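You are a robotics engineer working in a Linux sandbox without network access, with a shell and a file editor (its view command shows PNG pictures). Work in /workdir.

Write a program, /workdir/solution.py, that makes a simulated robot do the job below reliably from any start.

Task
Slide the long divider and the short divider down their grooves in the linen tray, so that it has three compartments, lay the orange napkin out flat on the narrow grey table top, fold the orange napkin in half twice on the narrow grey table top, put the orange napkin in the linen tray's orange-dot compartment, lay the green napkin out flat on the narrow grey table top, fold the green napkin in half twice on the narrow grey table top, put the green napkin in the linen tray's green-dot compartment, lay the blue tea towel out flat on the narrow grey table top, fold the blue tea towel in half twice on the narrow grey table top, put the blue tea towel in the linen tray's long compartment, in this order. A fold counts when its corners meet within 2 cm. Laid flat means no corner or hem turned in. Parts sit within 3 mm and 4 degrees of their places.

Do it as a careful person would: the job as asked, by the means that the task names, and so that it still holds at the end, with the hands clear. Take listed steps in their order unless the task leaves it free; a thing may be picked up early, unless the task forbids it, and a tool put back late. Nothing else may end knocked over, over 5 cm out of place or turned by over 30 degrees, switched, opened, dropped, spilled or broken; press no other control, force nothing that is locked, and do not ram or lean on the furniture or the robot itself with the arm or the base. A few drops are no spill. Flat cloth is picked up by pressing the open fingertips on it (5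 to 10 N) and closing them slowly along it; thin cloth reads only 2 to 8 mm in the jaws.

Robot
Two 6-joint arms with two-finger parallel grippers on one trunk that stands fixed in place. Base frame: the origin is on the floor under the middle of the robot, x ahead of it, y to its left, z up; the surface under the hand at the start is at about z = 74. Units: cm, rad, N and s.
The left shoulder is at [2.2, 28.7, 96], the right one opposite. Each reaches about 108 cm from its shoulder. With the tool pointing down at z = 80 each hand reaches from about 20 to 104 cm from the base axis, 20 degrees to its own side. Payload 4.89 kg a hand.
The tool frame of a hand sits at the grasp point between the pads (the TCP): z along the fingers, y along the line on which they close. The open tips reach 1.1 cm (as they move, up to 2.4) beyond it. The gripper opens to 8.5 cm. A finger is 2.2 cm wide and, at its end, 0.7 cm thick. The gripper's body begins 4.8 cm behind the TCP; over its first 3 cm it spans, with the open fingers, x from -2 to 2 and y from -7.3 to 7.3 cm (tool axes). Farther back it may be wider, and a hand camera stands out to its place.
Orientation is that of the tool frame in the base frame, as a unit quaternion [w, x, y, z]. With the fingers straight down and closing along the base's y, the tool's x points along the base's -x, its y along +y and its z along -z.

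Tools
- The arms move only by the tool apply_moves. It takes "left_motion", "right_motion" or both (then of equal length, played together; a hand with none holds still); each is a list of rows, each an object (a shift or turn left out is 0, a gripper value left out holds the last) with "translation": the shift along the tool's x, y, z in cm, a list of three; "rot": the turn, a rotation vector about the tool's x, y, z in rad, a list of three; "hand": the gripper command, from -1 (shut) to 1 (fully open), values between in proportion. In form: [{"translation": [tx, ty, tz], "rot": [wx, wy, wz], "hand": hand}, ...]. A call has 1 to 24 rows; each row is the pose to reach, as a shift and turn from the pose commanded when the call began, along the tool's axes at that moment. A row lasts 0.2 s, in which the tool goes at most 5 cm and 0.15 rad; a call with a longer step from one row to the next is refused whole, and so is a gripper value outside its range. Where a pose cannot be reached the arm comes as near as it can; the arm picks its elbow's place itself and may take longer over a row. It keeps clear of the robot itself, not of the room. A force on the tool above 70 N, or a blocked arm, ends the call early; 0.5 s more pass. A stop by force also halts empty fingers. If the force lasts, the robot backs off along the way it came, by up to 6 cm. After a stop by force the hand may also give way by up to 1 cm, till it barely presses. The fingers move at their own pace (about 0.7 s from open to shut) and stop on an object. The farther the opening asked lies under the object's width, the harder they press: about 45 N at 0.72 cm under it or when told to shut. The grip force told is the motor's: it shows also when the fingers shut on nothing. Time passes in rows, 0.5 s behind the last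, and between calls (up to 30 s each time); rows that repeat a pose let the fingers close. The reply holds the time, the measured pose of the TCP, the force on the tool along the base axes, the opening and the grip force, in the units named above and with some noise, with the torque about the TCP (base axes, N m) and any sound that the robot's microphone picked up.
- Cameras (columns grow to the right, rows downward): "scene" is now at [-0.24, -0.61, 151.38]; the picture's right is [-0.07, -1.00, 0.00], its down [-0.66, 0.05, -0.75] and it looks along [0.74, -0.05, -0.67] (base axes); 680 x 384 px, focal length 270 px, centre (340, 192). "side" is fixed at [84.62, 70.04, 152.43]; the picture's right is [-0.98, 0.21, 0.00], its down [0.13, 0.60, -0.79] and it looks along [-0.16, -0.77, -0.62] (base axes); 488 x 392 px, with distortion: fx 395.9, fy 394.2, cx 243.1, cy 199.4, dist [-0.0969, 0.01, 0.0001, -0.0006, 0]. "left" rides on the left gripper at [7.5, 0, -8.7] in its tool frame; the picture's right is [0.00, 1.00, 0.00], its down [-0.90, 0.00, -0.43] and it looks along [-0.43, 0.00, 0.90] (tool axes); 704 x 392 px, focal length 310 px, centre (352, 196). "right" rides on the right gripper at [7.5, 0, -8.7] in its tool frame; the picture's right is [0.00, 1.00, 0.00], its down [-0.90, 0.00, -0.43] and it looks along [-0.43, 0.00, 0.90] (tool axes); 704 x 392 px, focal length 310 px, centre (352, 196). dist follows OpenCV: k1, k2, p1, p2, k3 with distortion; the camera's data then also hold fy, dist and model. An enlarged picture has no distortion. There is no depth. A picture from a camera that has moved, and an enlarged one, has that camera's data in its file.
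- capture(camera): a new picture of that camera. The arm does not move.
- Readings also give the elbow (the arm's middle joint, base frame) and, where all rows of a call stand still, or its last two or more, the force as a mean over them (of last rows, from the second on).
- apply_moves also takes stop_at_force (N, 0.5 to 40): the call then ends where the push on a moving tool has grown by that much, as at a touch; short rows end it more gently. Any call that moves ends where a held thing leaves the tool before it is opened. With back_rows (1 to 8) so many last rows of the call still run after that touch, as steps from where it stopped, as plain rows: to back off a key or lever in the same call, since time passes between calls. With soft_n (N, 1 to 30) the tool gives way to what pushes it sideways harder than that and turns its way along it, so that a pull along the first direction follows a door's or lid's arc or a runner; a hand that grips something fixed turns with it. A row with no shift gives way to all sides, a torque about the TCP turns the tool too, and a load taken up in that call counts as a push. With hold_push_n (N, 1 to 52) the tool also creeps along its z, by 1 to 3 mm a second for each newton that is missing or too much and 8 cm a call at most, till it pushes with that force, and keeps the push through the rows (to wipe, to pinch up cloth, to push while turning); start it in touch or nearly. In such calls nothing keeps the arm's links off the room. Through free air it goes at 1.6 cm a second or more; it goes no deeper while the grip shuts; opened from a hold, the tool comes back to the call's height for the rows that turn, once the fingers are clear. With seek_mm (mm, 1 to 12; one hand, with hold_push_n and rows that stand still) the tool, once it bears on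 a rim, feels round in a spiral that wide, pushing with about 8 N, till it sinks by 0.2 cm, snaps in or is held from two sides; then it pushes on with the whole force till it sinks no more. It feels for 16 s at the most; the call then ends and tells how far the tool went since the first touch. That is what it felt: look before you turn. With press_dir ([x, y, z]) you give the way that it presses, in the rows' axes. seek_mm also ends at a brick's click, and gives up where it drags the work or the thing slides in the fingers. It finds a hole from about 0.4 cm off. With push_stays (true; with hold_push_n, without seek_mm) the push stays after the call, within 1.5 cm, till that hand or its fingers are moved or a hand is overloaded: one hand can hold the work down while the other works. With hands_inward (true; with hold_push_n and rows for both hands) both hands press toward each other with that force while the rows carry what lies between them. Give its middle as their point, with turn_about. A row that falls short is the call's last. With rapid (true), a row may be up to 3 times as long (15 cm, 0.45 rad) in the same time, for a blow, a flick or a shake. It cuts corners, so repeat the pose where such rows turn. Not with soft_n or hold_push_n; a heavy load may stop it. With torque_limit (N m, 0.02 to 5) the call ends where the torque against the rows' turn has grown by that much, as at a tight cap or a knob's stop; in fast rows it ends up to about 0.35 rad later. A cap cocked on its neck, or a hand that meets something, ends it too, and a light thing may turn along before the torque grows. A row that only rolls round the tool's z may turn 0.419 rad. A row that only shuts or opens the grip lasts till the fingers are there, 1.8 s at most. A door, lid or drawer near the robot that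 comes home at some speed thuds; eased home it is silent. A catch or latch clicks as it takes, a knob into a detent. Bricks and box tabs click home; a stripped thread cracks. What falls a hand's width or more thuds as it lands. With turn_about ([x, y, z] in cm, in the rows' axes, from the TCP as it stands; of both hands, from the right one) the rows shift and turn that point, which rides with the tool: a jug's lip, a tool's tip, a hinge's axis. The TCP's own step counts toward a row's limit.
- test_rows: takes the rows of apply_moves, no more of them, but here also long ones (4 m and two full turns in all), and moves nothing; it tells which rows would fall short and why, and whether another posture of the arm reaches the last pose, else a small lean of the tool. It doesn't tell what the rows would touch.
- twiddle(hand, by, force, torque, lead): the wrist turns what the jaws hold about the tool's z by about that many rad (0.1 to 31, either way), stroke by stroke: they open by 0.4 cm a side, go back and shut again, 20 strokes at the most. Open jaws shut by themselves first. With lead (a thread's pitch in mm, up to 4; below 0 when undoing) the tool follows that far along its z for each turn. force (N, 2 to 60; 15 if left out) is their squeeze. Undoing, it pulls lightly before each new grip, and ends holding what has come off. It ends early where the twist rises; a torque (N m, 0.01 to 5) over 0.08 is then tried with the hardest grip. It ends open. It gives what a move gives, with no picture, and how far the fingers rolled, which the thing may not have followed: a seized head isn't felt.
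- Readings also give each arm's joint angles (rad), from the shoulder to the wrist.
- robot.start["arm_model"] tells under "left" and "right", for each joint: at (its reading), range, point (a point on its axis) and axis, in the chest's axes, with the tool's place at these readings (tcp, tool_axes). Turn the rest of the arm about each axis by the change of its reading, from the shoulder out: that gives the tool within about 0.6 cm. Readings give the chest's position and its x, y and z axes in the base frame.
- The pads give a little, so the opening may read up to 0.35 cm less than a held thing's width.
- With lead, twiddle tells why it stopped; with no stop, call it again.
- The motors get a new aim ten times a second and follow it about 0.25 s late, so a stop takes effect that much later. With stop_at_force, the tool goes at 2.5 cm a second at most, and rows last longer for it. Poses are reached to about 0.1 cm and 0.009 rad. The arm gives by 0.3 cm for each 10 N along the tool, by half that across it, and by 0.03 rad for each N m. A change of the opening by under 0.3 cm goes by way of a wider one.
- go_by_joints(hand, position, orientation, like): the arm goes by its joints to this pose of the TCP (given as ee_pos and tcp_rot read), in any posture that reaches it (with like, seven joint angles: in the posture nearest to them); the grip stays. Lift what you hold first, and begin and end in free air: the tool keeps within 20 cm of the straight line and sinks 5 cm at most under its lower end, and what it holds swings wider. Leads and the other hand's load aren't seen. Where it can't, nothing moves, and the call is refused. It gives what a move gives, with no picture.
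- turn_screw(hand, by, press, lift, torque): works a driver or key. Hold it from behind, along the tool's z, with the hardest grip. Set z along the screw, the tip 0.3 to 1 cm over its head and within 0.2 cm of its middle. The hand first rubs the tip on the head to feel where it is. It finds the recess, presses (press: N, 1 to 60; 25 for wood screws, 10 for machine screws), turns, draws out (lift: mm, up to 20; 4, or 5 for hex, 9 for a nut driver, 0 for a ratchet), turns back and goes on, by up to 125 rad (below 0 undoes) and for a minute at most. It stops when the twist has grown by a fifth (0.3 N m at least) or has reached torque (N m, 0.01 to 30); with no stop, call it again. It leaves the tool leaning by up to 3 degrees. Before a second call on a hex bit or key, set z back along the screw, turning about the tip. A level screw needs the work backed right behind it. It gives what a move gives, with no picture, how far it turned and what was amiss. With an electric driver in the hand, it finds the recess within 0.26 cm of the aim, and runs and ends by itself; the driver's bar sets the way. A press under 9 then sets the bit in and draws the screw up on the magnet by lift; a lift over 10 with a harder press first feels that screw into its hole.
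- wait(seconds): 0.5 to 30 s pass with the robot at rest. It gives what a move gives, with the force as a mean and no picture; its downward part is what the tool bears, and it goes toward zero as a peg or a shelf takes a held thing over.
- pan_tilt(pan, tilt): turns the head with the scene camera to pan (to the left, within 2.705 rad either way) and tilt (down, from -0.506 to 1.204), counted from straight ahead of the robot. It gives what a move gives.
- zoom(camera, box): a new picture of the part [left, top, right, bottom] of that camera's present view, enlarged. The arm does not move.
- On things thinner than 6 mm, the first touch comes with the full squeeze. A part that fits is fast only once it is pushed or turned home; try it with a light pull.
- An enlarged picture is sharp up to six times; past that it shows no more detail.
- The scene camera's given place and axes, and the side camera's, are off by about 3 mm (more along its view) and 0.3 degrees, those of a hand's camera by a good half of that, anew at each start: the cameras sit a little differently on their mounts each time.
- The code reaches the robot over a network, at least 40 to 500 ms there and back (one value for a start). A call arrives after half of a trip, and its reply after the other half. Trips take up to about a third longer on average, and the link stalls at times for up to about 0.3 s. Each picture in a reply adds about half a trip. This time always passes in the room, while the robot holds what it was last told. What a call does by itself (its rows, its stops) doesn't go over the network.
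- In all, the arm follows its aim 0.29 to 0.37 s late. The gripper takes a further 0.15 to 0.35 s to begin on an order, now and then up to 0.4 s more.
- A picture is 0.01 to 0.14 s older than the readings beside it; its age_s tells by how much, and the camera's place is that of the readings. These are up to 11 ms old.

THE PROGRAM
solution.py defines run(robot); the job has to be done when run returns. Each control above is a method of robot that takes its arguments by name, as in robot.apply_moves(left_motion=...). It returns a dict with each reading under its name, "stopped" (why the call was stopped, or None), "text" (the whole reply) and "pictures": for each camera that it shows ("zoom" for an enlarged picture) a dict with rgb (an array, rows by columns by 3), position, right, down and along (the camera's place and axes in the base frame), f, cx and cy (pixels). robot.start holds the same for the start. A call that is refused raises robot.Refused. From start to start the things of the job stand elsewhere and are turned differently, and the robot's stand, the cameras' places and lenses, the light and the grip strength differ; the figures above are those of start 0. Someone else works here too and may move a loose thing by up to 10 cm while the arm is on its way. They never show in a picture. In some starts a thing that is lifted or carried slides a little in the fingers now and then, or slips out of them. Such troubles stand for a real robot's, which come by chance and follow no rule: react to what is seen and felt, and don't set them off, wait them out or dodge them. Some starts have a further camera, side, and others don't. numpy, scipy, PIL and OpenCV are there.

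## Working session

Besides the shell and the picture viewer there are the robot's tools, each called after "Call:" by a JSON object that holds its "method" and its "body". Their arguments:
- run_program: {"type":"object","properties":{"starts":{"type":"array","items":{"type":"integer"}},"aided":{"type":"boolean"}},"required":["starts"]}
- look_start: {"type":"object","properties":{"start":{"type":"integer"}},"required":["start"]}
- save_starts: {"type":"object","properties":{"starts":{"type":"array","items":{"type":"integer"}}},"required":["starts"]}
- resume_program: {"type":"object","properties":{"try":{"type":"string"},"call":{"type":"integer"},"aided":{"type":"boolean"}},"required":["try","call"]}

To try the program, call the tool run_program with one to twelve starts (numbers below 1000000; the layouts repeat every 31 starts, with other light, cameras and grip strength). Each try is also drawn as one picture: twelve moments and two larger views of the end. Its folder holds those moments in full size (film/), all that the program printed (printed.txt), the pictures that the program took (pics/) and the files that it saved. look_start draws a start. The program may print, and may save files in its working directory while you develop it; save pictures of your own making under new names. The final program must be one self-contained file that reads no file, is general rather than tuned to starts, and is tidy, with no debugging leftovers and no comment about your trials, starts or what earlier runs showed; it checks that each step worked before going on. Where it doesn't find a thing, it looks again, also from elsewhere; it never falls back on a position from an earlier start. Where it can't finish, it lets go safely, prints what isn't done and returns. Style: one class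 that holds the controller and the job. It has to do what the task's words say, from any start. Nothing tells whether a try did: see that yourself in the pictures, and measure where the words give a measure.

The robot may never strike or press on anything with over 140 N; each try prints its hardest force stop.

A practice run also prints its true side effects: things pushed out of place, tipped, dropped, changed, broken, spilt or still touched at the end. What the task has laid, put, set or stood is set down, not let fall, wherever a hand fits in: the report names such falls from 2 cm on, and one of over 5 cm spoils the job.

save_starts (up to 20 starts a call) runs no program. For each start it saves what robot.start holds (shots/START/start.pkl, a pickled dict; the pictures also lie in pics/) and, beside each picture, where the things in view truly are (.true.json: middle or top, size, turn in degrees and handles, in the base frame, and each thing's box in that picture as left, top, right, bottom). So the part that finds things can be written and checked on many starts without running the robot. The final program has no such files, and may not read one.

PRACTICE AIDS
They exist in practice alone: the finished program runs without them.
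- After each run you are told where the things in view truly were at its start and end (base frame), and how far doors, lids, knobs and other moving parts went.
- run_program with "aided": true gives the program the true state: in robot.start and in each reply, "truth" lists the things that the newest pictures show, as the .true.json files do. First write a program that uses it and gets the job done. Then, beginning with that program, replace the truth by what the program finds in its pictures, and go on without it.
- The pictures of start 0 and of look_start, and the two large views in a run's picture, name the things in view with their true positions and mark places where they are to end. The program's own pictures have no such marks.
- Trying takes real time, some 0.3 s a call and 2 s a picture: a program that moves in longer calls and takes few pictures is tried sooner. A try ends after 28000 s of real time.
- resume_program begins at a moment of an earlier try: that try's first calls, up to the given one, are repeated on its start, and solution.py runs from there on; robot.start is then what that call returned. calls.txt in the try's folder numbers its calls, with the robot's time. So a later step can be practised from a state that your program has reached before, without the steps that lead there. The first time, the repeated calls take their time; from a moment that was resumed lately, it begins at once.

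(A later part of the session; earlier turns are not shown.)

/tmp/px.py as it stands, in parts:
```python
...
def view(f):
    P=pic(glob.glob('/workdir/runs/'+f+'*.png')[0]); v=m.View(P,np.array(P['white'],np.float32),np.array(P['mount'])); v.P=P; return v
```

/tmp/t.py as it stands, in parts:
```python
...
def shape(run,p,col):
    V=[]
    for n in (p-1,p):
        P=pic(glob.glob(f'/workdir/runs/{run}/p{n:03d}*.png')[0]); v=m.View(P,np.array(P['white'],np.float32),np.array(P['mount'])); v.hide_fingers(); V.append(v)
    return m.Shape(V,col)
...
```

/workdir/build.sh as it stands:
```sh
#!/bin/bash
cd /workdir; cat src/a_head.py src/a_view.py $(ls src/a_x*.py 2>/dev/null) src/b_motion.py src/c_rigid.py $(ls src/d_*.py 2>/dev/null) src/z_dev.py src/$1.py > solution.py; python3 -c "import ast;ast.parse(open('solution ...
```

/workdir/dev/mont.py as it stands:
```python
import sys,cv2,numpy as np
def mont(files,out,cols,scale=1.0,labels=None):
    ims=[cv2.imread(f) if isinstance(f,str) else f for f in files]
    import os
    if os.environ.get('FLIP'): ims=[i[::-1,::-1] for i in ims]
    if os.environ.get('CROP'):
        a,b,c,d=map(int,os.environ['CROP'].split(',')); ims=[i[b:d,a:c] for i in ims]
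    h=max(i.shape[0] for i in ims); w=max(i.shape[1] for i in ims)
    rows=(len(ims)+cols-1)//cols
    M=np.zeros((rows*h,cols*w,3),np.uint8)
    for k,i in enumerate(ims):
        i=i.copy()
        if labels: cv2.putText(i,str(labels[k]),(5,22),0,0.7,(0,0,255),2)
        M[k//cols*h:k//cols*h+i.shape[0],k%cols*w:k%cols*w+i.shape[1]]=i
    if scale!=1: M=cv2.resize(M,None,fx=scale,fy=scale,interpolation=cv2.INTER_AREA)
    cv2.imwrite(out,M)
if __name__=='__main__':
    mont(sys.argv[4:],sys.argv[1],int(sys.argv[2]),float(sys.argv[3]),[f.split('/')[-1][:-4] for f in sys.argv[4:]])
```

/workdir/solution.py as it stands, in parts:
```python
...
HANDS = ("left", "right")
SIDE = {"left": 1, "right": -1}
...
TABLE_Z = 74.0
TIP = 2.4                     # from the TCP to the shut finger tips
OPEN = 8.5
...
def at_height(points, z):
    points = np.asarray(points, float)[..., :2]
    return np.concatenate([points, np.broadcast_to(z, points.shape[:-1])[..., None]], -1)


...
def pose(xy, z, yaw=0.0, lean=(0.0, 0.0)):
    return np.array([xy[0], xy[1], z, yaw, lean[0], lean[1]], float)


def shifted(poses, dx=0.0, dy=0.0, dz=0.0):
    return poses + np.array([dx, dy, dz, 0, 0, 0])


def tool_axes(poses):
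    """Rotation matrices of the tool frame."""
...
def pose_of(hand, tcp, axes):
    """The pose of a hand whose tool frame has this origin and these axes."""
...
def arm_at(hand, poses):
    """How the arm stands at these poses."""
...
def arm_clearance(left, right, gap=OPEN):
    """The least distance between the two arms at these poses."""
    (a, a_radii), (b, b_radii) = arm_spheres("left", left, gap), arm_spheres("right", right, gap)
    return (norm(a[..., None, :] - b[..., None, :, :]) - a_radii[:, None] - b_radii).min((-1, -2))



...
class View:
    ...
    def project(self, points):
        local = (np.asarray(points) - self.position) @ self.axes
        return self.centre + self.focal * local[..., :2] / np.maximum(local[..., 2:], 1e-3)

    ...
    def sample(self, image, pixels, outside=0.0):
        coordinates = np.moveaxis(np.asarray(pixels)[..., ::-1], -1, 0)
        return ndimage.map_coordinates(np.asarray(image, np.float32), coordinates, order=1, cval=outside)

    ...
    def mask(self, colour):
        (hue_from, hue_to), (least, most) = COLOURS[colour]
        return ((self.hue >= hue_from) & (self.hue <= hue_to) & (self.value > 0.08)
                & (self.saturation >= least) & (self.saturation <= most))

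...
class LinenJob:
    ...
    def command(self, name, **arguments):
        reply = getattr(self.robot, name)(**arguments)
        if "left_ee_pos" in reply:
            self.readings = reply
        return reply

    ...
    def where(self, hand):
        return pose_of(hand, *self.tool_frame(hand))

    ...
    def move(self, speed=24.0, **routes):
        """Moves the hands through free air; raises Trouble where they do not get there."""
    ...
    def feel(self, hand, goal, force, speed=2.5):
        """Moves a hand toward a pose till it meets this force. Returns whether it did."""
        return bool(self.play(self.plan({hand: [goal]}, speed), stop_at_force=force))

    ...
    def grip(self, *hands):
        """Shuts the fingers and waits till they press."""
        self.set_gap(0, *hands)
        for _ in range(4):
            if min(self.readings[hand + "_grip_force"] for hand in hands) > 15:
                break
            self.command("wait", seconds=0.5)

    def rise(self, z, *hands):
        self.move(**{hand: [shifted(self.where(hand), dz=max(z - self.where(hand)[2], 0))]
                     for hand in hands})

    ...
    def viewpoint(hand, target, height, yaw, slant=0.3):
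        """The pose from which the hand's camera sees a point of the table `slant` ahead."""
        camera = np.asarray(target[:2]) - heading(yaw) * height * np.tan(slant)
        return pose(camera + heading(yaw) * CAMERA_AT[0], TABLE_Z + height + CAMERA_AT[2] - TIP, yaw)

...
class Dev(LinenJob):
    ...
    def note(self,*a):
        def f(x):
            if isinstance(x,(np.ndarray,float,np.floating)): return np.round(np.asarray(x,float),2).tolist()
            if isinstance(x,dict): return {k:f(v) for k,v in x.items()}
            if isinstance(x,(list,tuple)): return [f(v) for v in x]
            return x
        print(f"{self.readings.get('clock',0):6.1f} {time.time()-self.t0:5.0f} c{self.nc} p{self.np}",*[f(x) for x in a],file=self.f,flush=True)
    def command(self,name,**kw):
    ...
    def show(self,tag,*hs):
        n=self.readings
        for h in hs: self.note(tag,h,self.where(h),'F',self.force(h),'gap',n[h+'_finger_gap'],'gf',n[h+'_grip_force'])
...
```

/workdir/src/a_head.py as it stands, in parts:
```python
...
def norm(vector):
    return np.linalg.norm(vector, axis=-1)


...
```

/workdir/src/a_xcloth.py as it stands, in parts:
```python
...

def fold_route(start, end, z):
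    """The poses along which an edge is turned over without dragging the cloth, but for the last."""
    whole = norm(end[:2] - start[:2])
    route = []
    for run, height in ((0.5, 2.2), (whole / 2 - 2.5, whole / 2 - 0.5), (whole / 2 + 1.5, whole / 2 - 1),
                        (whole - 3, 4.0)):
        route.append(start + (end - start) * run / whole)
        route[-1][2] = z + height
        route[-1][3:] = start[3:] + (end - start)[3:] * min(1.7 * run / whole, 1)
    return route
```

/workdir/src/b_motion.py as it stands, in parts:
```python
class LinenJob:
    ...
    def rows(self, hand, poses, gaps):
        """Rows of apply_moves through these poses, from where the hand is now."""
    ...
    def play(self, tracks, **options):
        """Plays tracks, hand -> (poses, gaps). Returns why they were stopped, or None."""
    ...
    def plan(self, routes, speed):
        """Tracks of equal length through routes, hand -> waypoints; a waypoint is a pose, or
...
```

View /tmp/m1.png

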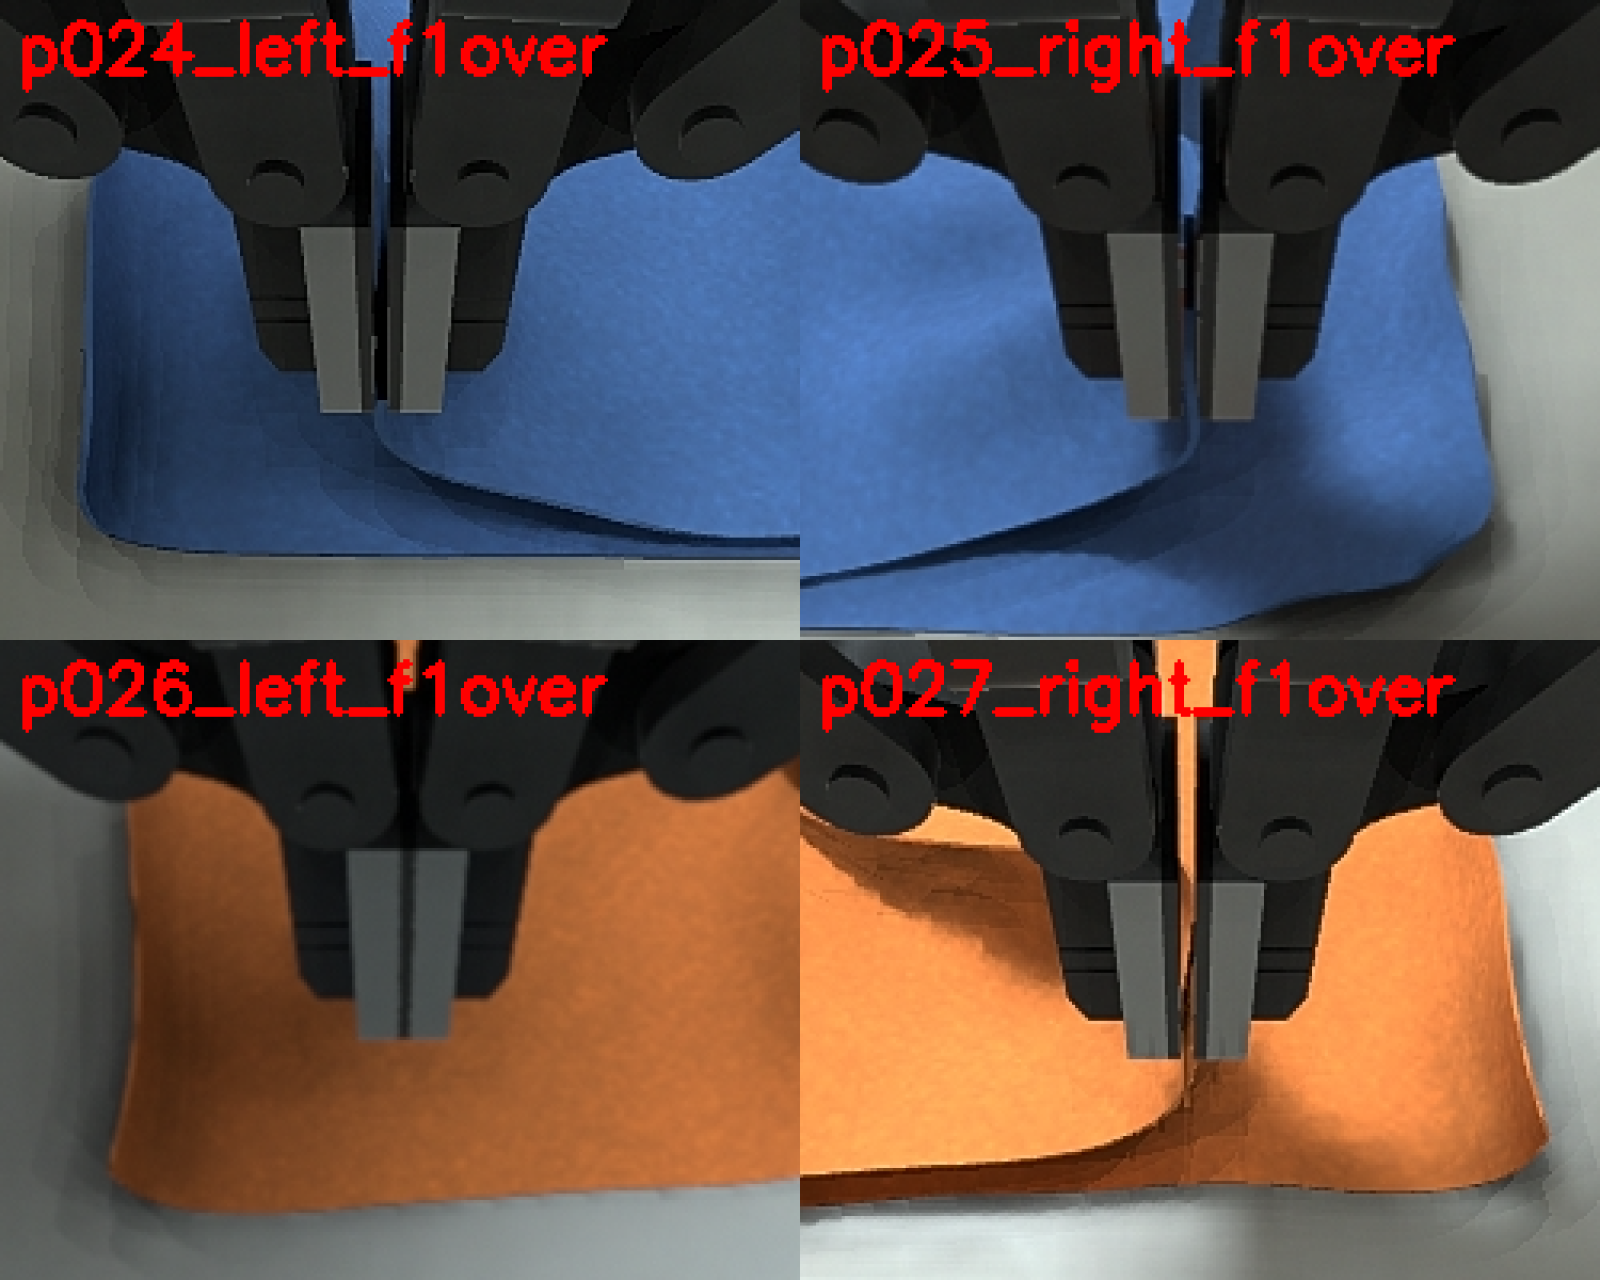

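```bash
cd /workdir && python3 dev/mont.py /tmp/m1.png 6 0.62 runs/019_start3/top*.png runs/019_start14/top*.png  runs/019_start6/top*.png runs/019_start8/top*.png runs/019_start16/top*.png runs/019_start13/top*.png runs/019_start11/top*.png; for s in 3 14 6 8 16 13 11; do ls runs/019_start$s/top*.png | wc -l; done
```

```text
6
5
5
5
4
2
2
```

View /tmp/m1.png

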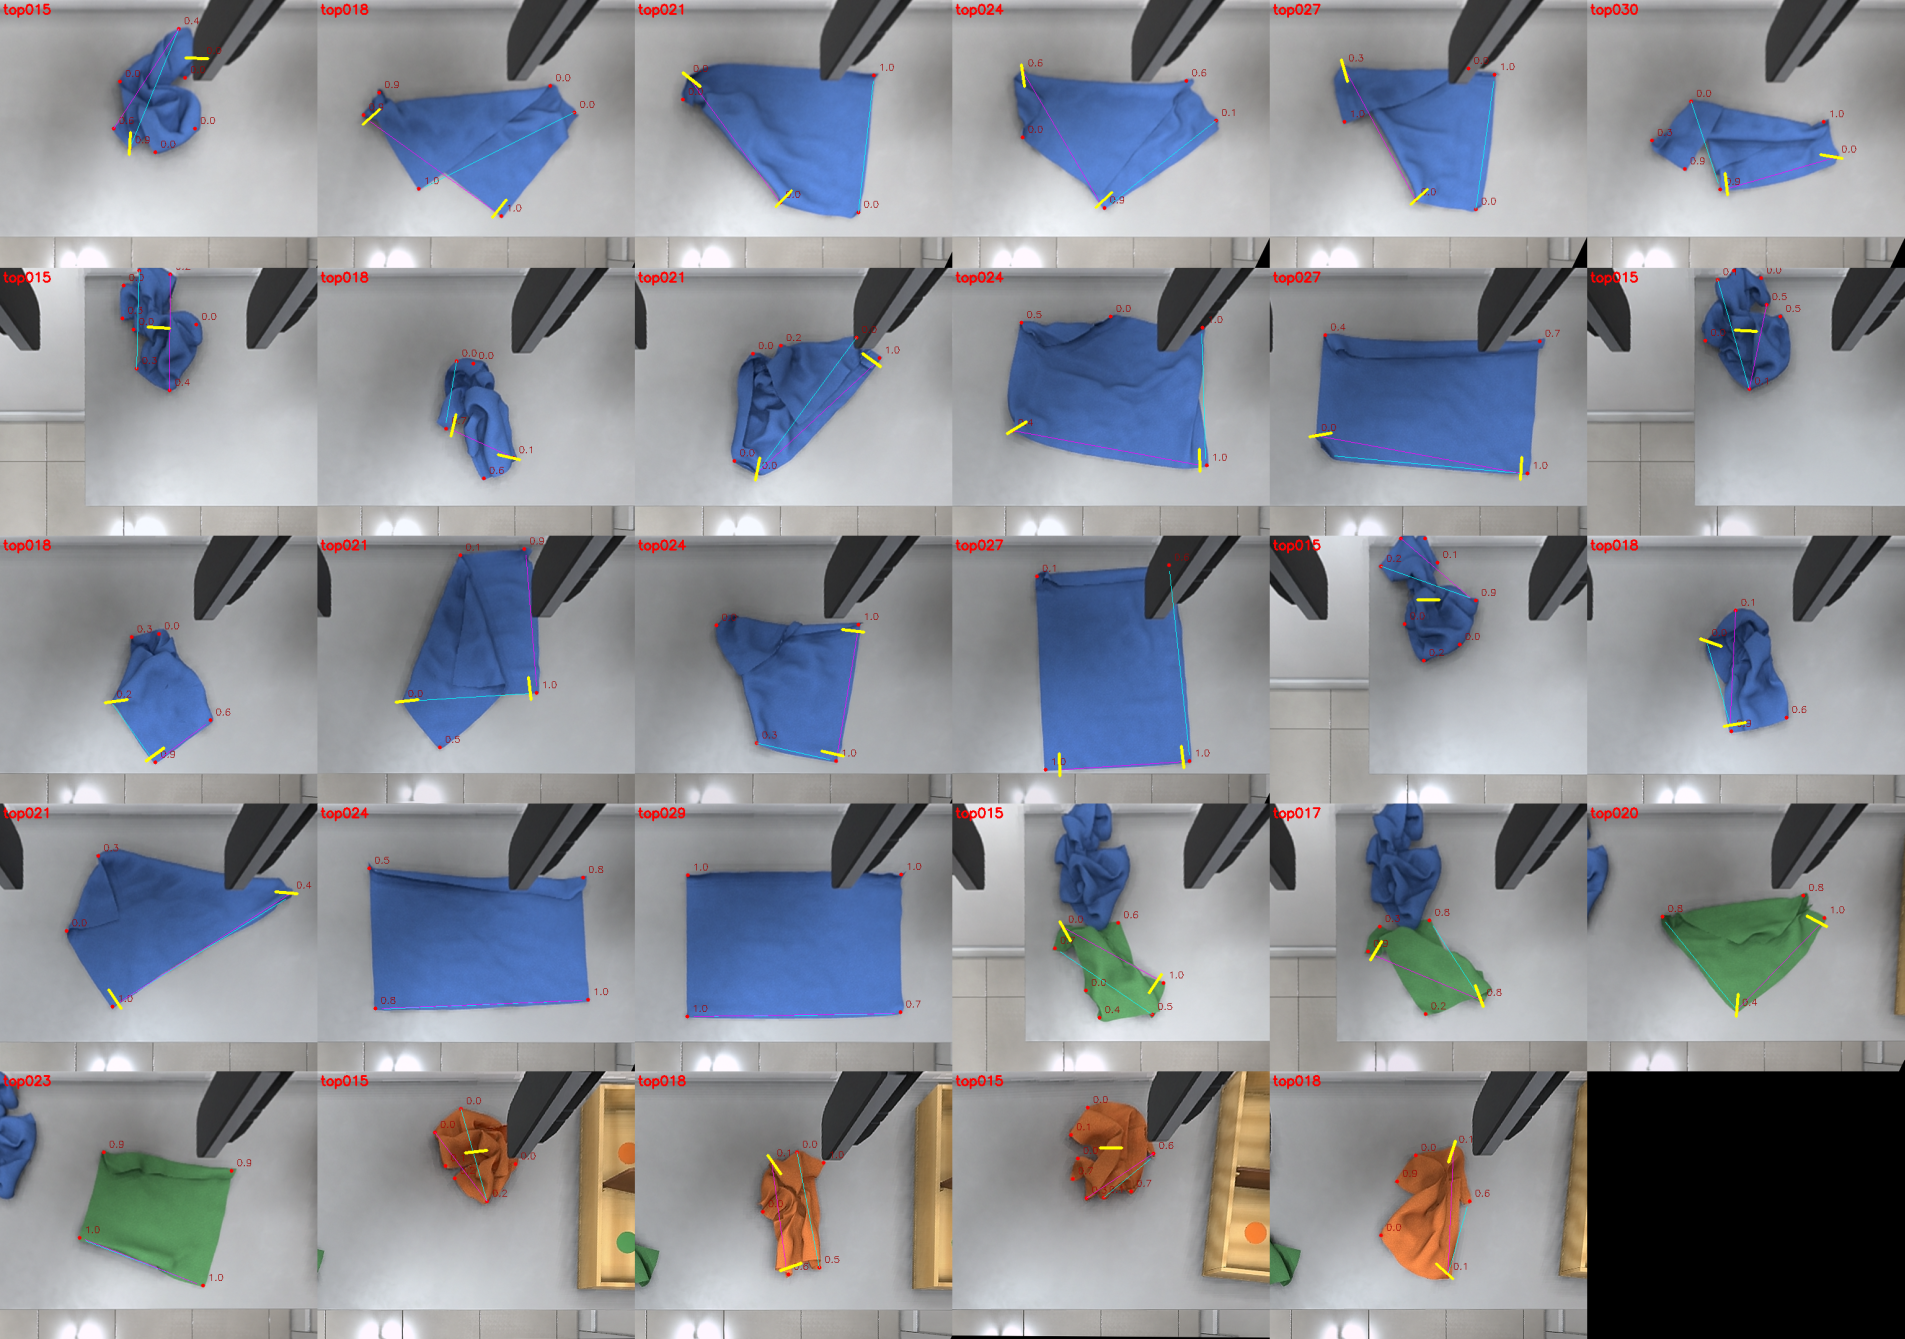

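```bash
cd /workdir && cp src/d_cloth.py old/d_cloth_v2.py && cp src/a_xcloth.py old/a_xcloth_v2.py && python3 - <<'E'
import re
p='src/a_xcloth.py'; s=open(p).read()
i=s.index('def fold_route')
s=s[:i]+'''def hem_pose(hand, xy, z, pitch, turn=0.0, toe=0.12):
    """The pose of a hand whose jaws close across a hem that runs along y, turned by `turn`.
    The fingers point `pitch` ahead of straight down and `toe` toward the other hand."""
    axes = (Rotation.from_euler("yz", [-pitch, turn]).as_matrix()
            @ tool_axes(pose(xy, z, -SIDE[hand] * np.pi / 2, (0, -SIDE[hand] * toe))))
    return pose_of(hand, np.array([*xy, z]) - TIP * axes[:, 2], axes)


def find_corner(view, colour, guess, side):
    """Where a cloth's far left (side 1) or far right corner lies, near a guess; None if unseen."""
    ahead, out = np.meshgrid(np.arange(-7, 7, 0.1), np.arange(-3.5, 3.5, 0.1), indexing="ij")
    points = at_height(guess + np.stack([ahead, side * out], -1), TABLE_Z + 0.3)
    cloth = ndimage.binary_opening(view.sample(view.mask(colour), view.project(points)) > 0.5, np.ones((5, 5)))
    row, column = np.unravel_index(np.where(cloth, ahead + out, -99).argmax(), cloth.shape)
    if not (20 <= row < len(ahead) - 2 and 12 <= column < ahead.shape[1] - 2):
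        return None
    far = np.median(np.where(cloth, ahead, -99).max(0)[column - 12:column - 2])
    wide = np.median(np.where(cloth, out, -99).max(1)[row - 16:row - 2])
    return guess + [max(far, ahead[row, 0]), side * max(wide, out[0, column])]
'''
open(p,'w').write(s)
E
cat > src/e15.py <<'E'
def run(robot):
    b=Dev(robot)
    b.rise(100,*HANDS)
    for y,w in ((-25,11),(-25,25),(0,41),(0,11),(10,11)):
        try:
            b.move(**{h:[(b.viewpoint(h,(79,y+13*SIDE[h]),47,0,0.4),OPEN)] for h in HANDS})
            g={h:hem_pose(h,(56.5,y+SIDE[h]*w/2),74.1,1.45) for h in HANDS}
            b.note('model',y,w,arm_clearance(g['left'],g['right']),[arm_at(h,g[h]).roll for h in HANDS])
            b.move(**{h:[(shifted(g[h],dz=9),7.5),g[h]] for h in HANDS})
            b.show('back',*HANDS); b.note([b.where(h)-g[h] for h in HANDS],[b.readings[h+'_joint angles'] for h in HANDS])
            if w==25 or y==10: b.command('capture',camera='side' if 'side' in b.white else 'scene'); b.command('capture',camera='left')
            b.move(**{h:[shifted(g[h],dx=3.5)] for h in HANDS})
            b.grip(*HANDS); b.show('in',*HANDS)
            for h in HANDS:
                t=b.feel(h,shifted(g[h],dx=7,dz=-0.8),3); b.show('touch %s'%t,h)
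            b.move(**{h:[shifted(g[h],dx=1,dz=3),hem_pose(h,(48,y+SIDE[h]*w/2),82,0.65),hem_pose(h,(51,y+SIDE[h]*w/2),88,0)] for h in HANDS})
            b.show('pulled',*HANDS)
        except Exception: b.note(traceback.format_exc())
E
./build.sh e15; python3 -c "import ast;ast.parse(open('/workdir/solution.py').read())"
```

```text
(no output)
```

Call:
{"method": "run_program", "body": {"starts": [0,12], "aided": true}}

```text
start 0: the program ran to its end; ended at 40 s after 11 calls; force stops 0; side effects: none; picture: runs/024_start0/film.png
truly, at the start (base frame, cm): linen tray middle [81.7, -57.0, 76.5], turned -89.0 degrees; long divider middle [66.7, -13.8, 76.9], turned 1.0 degrees; short divider middle [70.4, -13.7, 76.9], turned 1.0 degrees; orange napkin middle [85.6, -17.9, 76.0]; narrow grey table top top [83.3, -27.0, 74.0], turned -90.0 degrees; linen tray's orange-dot compartment top [90.5, -47.4, 74.6], turned -89.0 degrees; green napkin middle [74.5, 22.8, 75.8]; linen tray's green-dot compartment top [72.6, -47.7, 74.6], turned -89.0 degrees; blue tea towel middle [88.2, 5.3, 76.0]; linen tray's long compartment top [81.9, -66.1, 74.6], turned -89.0 degrees; divider stand middle [68.7, -13.7, 74.8], turned 1.0 degrees
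truly, at the end (base frame, cm): linen tray middle [81.7, -57.0, 76.5], turned -89.0 degrees; long divider middle [66.7, -13.8, 76.9], turned 1.0 degrees; short divider middle [70.4, -13.7, 76.9], turned 1.0 degrees; orange napkin middle [85.6, -17.9, 76.0]; narrow grey table top top [83.3, -27.0, 74.0], turned -90.0 degrees; linen tray's orange-dot compartment top [90.5, -47.4, 74.6], turned -89.0 degrees; green napkin middle [74.5, 22.8, 75.8]; linen tray's green-dot compartment top [72.6, -47.7, 74.6], turned -89.0 degrees; blue tea towel middle [88.2, 5.3, 76.0]; linen tray's long compartment top [81.9, -66.1, 74.6], turned -89.0 degrees; divider stand middle [68.7, -13.7, 74.8], turned 1.0 degrees

start 12: the program ran to its end; ended at 42 s after 11 calls; force stops 0; side effects: none; picture: runs/024_start12/film.png
truly, at the start (base frame, cm): linen tray middle [84.5, -72.0, 76.5], turned -80.0 degrees; long divider middle [67.1, -21.0, 76.9], turned -5.0 degrees; short divider middle [70.8, -21.4, 76.9], turned -5.0 degrees; orange napkin middle [89.3, -28.2, 75.9]; narrow grey table top top [83.3, -37.0, 74.0], turned -90.0 degrees; linen tray's orange-dot compartment top [91.7, -61.1, 74.6], turned -80.0 degrees; green napkin middle [74.5, 12.8, 75.8]; linen tray's green-dot compartment top [74.1, -64.2, 74.6], turned -80.0 degrees; blue tea towel middle [88.2, -4.7, 76.0]; linen tray's long compartment top [86.1, -80.9, 74.6], turned -80.0 degrees; divider stand middle [69.1, -21.2, 74.8], turned -5.0 degrees
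truly, at the end (base frame, cm): linen tray middle [84.5, -72.0, 76.5], turned -80.0 degrees; long divider middle [67.1, -21.0, 76.9], turned -5.0 degrees; short divider middle [70.8, -21.4, 76.9], turned -5.0 degrees; orange napkin middle [89.3, -28.2, 75.9]; narrow grey table top top [83.3, -37.0, 74.0], turned -90.0 degrees; linen tray's orange-dot compartment top [91.7, -61.1, 74.6], turned -80.0 degrees; green napkin middle [74.5, 12.8, 75.8]; linen tray's green-dot compartment top [74.1, -64.2, 74.6], turned -80.0 degrees; blue tea towel middle [88.2, -4.7, 76.0]; linen tray's long compartment top [86.1, -80.9, 74.6], turned -80.0 degrees; divider stand middle [69.1, -21.2, 74.8], turned -5.0 degrees
```

```bash
cd /workdir && cut -c1-250 runs/024_start0/log.txt; grep -h 'touch\|STOP\|Trouble' runs/024_start12/log.txt | cut -c1-150; ls runs/024_start0
```

```text
   4.0     6 c2 p0 model -25 11 5.99 [1.42, -1.6]
   7.9    11 c3 p0 Traceback (most recent call last):
  File "solution.py", line 1317, in run
    b.move(**{h:[(shifted(g[h],dz=9),7.5),g[h]] for h in HANDS})
    ~~~~~~^^^^^^^^^^^^^^^^^^^^^^^^^^^^^^^^^^^^^^^^^^^^^^^^^^^^^^
  File "solution.py", line 681, in move
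    raise Trouble(f"the {hand} hand fell short")
<run_path>.Trouble: the left hand fell short

  11.9    17 c4 p0 model -25 25 19.99 [1.44, -1.65]
  15.7    20 c5 p0 Traceback (most recent call last):
  File "solution.py", line 1317, in run
    b.move(**{h:[(shifted(g[h],dz=9),7.5),g[h]] for h in HANDS})
    ~~~~~~^^^^^^^^^^^^^^^^^^^^^^^^^^^^^^^^^^^^^^^^^^^^^^^^^^^^^^
  File "solution.py", line 681, in move
    raise Trouble(f"the {hand} hand fell short")
<run_path>.Trouble: the left hand fell short

  19.8    25 c6 p0 model 0 41 35.99 [1.55, -1.55]
  23.9    29 c7 p0 Traceback (most recent call last):
  File "solution.py", line 1317, in run
    b.move(**{h:[(shifted(g[h],dz=9),7.5),g[h]] for h in HANDS})
    ~~~~~~^^^^^^^^^^^^^^^^^^^^^^^^^^^^^^^^^^^^^^^^^^^^^^^^^^^^^^
  File "solution.py", line 681, in move
    raise Trouble(f"the {hand} hand fell short")
<run_path>.Trouble: the left hand fell short

  27.7    32 c8 p0 model 0 11 5.99 [1.49, -1.49]
  32.0    35 c9 p0 Traceback (most recent call last):
  File "solution.py", line 1317, in run
    b.move(**{h:[(shifted(g[h],dz=9),7.5),g[h]] for h in HANDS})
    ~~~~~~^^^^^^^^^^^^^^^^^^^^^^^^^^^^^^^^^^^^^^^^^^^^^^^^^^^^^^
  File "solution.py", line 681, in move
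    raise Trouble(f"the {hand} hand fell short")
<run_path>.Trouble: the left hand fell short

  36.2    39 c10 p0 model 10 11 5.99 [1.53, -1.46]
  40.3    42 c11 p0 Traceback (most recent call last):
  File "solution.py", line 1317, in run
    b.move(**{h:[(shifted(g[h],dz=9),7.5),g[h]] for h in HANDS})
    ~~~~~~^^^^^^^^^^^^^^^^^^^^^^^^^^^^^^^^^^^^^^^^^^^^^^^^^^^^^^
  File "solution.py", line 681, in move
    raise Trouble(f"the {hand} hand fell short")
<run_path>.Trouble: the left hand fell short

    raise Trouble(f"the {hand} hand fell short")
<run_path>.Trouble: the left hand fell short
    raise Trouble(f"the {hand} hand fell short")
<run_path>.Trouble: the left hand fell short
    raise Trouble(f"the {hand} hand fell short")
<run_path>.Trouble: the left hand fell short
    raise Trouble(f"the {hand} hand fell short")
<run_path>.Trouble: the left hand fell short
    raise Trouble(f"the {hand} hand fell short")
<run_path>.Trouble: the left hand fell short
calls.txt
film
film.png
log.txt
pics
printed.txt
solution.py
```

```bash
cd /workdir && cat > src/e15.py <<'E'
def run(robot):
    b=Dev(robot)
    b.rise(100,*HANDS)
    for y,w in ((-25,11),(0,41),(5,11)):
        for pitch in (1.0,1.1,1.2,1.3,1.45):
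            try:
                b.move(**{h:[(b.viewpoint(h,(79,y+13*SIDE[h]),47,0,0.4),OPEN)] for h in HANDS})
                g={h:hem_pose(h,(57.5,y+SIDE[h]*w/2),74.1,pitch) for h in HANDS}
                tr=b.plan({h:[(shifted(g[h],dz=9),7.5),g[h]] for h in HANDS},24)
                r=robot.test_rows(**{h+'_motion':b.rows(h,np.array(p),gp) for h,(p,gp) in tr.items()})
                b.note(y,w,pitch,r['text'][:420])
                b.play(tr)
                b.note('   ',[norm((b.where(h)-g[h])[:3]) for h in HANDS],[b.readings[h+'_joint angles'] for h in HANDS])
            except Exception: b.note(traceback.format_exc()[-200:])
        b.command('capture',camera='side' if 'side' in b.white else 'scene')
    b.note([(j['range']) for j in robot.start['arm_model']['left']['joints']] if 'joints' in robot.start['arm_model']['left'] else str(robot.start['arm_model']['left'])[:900])
E
./build.sh e15
```

```text
(no output)
```

Call:
{"method": "run_program", "body": {"starts": [0]}}

```text
start 0: the program ran to its end; ended at 122 s after 49 calls; force stops 0; side effects: none; picture: runs/025_start0/film.png
truly, at the start (base frame, cm): linen tray middle [81.7, -57.0, 76.5], turned -89.0 degrees; long divider middle [66.7, -13.8, 76.9], turned 1.0 degrees; short divider middle [70.4, -13.7, 76.9], turned 1.0 degrees; orange napkin middle [85.6, -17.9, 76.0]; narrow grey table top top [83.3, -27.0, 74.0], turned -90.0 degrees; linen tray's orange-dot compartment top [90.5, -47.4, 74.6], turned -89.0 degrees; green napkin middle [74.5, 22.8, 75.8]; linen tray's green-dot compartment top [72.6, -47.7, 74.6], turned -89.0 degrees; blue tea towel middle [88.2, 5.3, 76.0]; linen tray's long compartment top [81.9, -66.1, 74.6], turned -89.0 degrees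; divider stand middle [68.7, -13.7, 74.8], turned 1.0 degrees
truly, at the end (base frame, cm): linen tray middle [81.7, -57.0, 76.5], turned -89.0 degrees; long divider middle [66.7, -13.8, 76.9], turned 1.0 degrees; short divider middle [70.4, -13.7, 76.9], turned 1.0 degrees; orange napkin middle [85.6, -17.9, 76.0]; narrow grey table top top [83.3, -27.0, 74.0], turned -90.0 degrees; linen tray's orange-dot compartment top [90.5, -47.4, 74.6], turned -89.0 degrees; green napkin middle [74.5, 22.8, 75.8]; linen tray's green-dot compartment top [72.6, -47.7, 74.6], turned -89.0 degrees; blue tea towel middle [88.2, 5.3, 76.0]; linen tray's long compartment top [81.9, -66.1, 74.6], turned -89.0 degrees; divider stand middle [68.7, -13.7, 74.8], turned 1.0 degrees
```

```bash
cd /workdir && cut -c1-480 runs/025_start0/log.txt; python3 dev/mont.py /tmp/m1.png 3 1.0 runs/025_start0/p00*.png
```

```text
   4.0     4 c2 p0 -25 11 1.0 every row is in reach
   8.2     7 c3 p0     [0.18, 0.18] [[0.9, 1.11, 0.0, 1.52, 3.48, 2.19, -1.02], [-0.18, 1.09, 0.0, 2.48, 4.55, 1.3, -1.67]]
  11.9    11 c4 p0 -25 11 1.1 every row is in reach
  16.1    14 c5 p0     [0.12, 0.09] [[0.92, 1.17, 0.0, 1.48, 3.61, 2.25, -1.09], [-0.19, 1.18, 0.0, 2.44, 4.71, 1.28, -1.66]]
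  19.9    18 c6 p0 -25 11 1.2 right hand would fall short: row 16, 17 (row 16: joint 4 at its end (1 is at the shoulder); short by 0.8 cm and 0.0 rad; another posture of the arm reaches the last pose)
  24.1    22 c7 p0     [4.62, 5.4] [[0.93, 1.14, 0.0, 1.48, 3.7, 2.3, -1.18], [-0.2, 1.1, 0.0, 2.48, 4.77, 1.26, -1.65]]
  28.0    27 c8 p0 -25 11 1.3 right hand would fall short: row 15, 16, 17 (row 15: joint 4 at its end (1 is at the shoulder); short by 0.9 cm and 0.052 rad; another posture of the arm reaches the last pose)
  32.0    31 c9 p0     [9.07, 9.84] [[0.94, 1.12, 0.0, 1.48, 3.79, 2.35, -1.26], [-0.2, 1.0, 0.0, 2.52, 4.76, 1.26, -1.6]]
  35.8    36 c10 p0 -25 11 1.45 right hand would fall short: row 15, 16, 17, 18 (row 15: joint 4 at its end (1 is at the shoulder); short by 1.3 cm and 0.087 rad; another posture of the arm reaches the last pose)
  39.9    40 c11 p0     [10.75, 11.86] [[0.93, 1.13, 0.0, 1.46, 3.86, 2.36, -1.23], [-0.22, 0.96, 0.0, 2.52, 4.76, 1.24, -1.48]]
  44.2    46 c13 p1 0 41 1.0 every row is in reach
  48.4    51 c14 p1     [0.16, 0.29] [[0.15, 1.03, 0.0, 2.37, 4.41, 1.57, -1.49], [0.17, 1.02, 0.0, 2.37, 4.4, 1.6, -1.48]]
  52.0    55 c15 p1 0 41 1.1 every row is in reach
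  56.3    59 c16 p1     [0.05, 0.08] [[0.16, 1.12, 0.0, 2.34, 4.56, 1.59, -1.49], [0.16, 1.13, 0.0, 2.34, 4.57, 1.6, -1.5]]
  59.9    63 c17 p1 0 41 1.2 every row is in reach
  64.3    67 c18 p1     [0.25, 0.22] [[0.18, 1.21, 0.0, 2.29, 4.7, 1.62, -1.5], [0.18, 1.22, 0.0, 2.28, 4.7, 1.62, -1.5]]
  68.2    71 c19 p1 0 41 1.3 left hand would fall short: row 17 (row 17: joint 4 at its end (1 is at the shoulder); short by 4.4 cm and 0.0 rad; another posture of the arm reaches the last pose)
right hand would fall short: row 17 (row 17: joint 4 at its end (1 is at the shoulder); short by 3.5 cm and 0.017 rad; another posture of the arm reaches the last pose)
  72.6    75 c20 p1     [4.55, 4.35] [[0.18, 1.15, 0.0, 2.31, 4.76, 1.63, -1.53], [0.19, 1.16, 0.0, 2.31, 4.76, 1.64, -1.52]]
  76.5    79 c21 p1 0 41 1.45 left hand would fall short: row 16, 17, 18 (row 16: joint 4 at its end (1 is at the shoulder); short by 1.6 cm and 0.105 rad; another posture of the arm reaches the last pose)
right hand would fall short: row 16, 17, 18 (row 16: joint 4 at its end (1 is at the shoulder); short by 1.5 cm and 0.105 rad; another posture of the arm reaches the last pose)
  80.8    82 c22 p1     [10.24, 10.28] [[0.18, 1.03, 0.0, 2.35, 4.76, 1.63, -1.46], [0.2, 1.04, 0.0, 2.34, 4.76, 1.66, -1.46]]
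  84.9    87 c24 p2 5 11 1.0 every row is in reach
  89.1    91 c25 p2     [0.21, 0.21] [[0.43, 0.99, 0.0, 2.22, 4.19, 1.81, -1.34], [0.64, 1.0, 0.0, 2.02, 3.96, 1.98, -1.21]]
  92.8    95 c26 p2 5 11 1.1 every row is in reach
  97.0    99 c27 p2     [0.16, 0.22] [[0.44, 1.08, 0.0, 2.19, 4.34, 1.85, -1.37], [0.66, 1.06, 0.0, 2.0, 4.11, 2.03, -1.26]]
 100.7   103 c28 p2 5 11 1.2 every row is in reach
 105.1   106 c29 p2     [0.21, 0.17] [[0.46, 1.15, 0.0, 2.14, 4.48, 1.88, -1.4], [0.67, 1.13, 0.0, 1.95, 4.23, 2.07, -1.31]]
 109.0   110 c30 p2 5 11 1.3 every row is in reach
 113.4   113 c31 p2     [0.26, 0.13] [[0.47, 1.23, 0.0, 2.09, 4.61, 1.91, -1.44], [0.68, 1.22, 0.0, 1.89, 4.37, 2.1, -1.38]]
 117.3   117 c32 p2 5 11 1.45 right hand would fall short: row 18 (row 18: the arm would meet the other arm; short by 1.0 cm and 0.0 rad; another posture of the arm reaches the last pose)
 121.9   120 c33 p2     [0.22, 1.4] [[0.48, 1.33, 0.0, 1.99, 4.77, 1.93, -1.51], [0.69, 1.28, 0.0, 1.82, 4.53, 2.13, -1.48]]
 121.9   121 c34 p3 {'at': [0.28047, 0.15184, 0.0, 1.70309, 1.85528, 1.57062, 0.28065], 'range': [[-2.96706, 2.96706], [-1.65806, 1.95477], [0.0, 0.0], [0.03491, 2.86234], [-1.15192, 4.76475], [-2.96706, 2.96706], [-3.05433, 3.05433]], 'point': [[6.0, 42.0, 0.0], [2.18, 28.74, 0.0], [2.18, 28.74, 0.0], [11.98, 39.55, 42.01], [48.14, 29.13, 31.02], [44.63, 16.93, 31.02], [54.24, 14.16, 21.03]], 'axis': [[0.0, 0.0, -1.0], [0.2768, 0.9609, 0.0], [0.0, 0.0, 0.0], [0.2768, 0.9609,
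```

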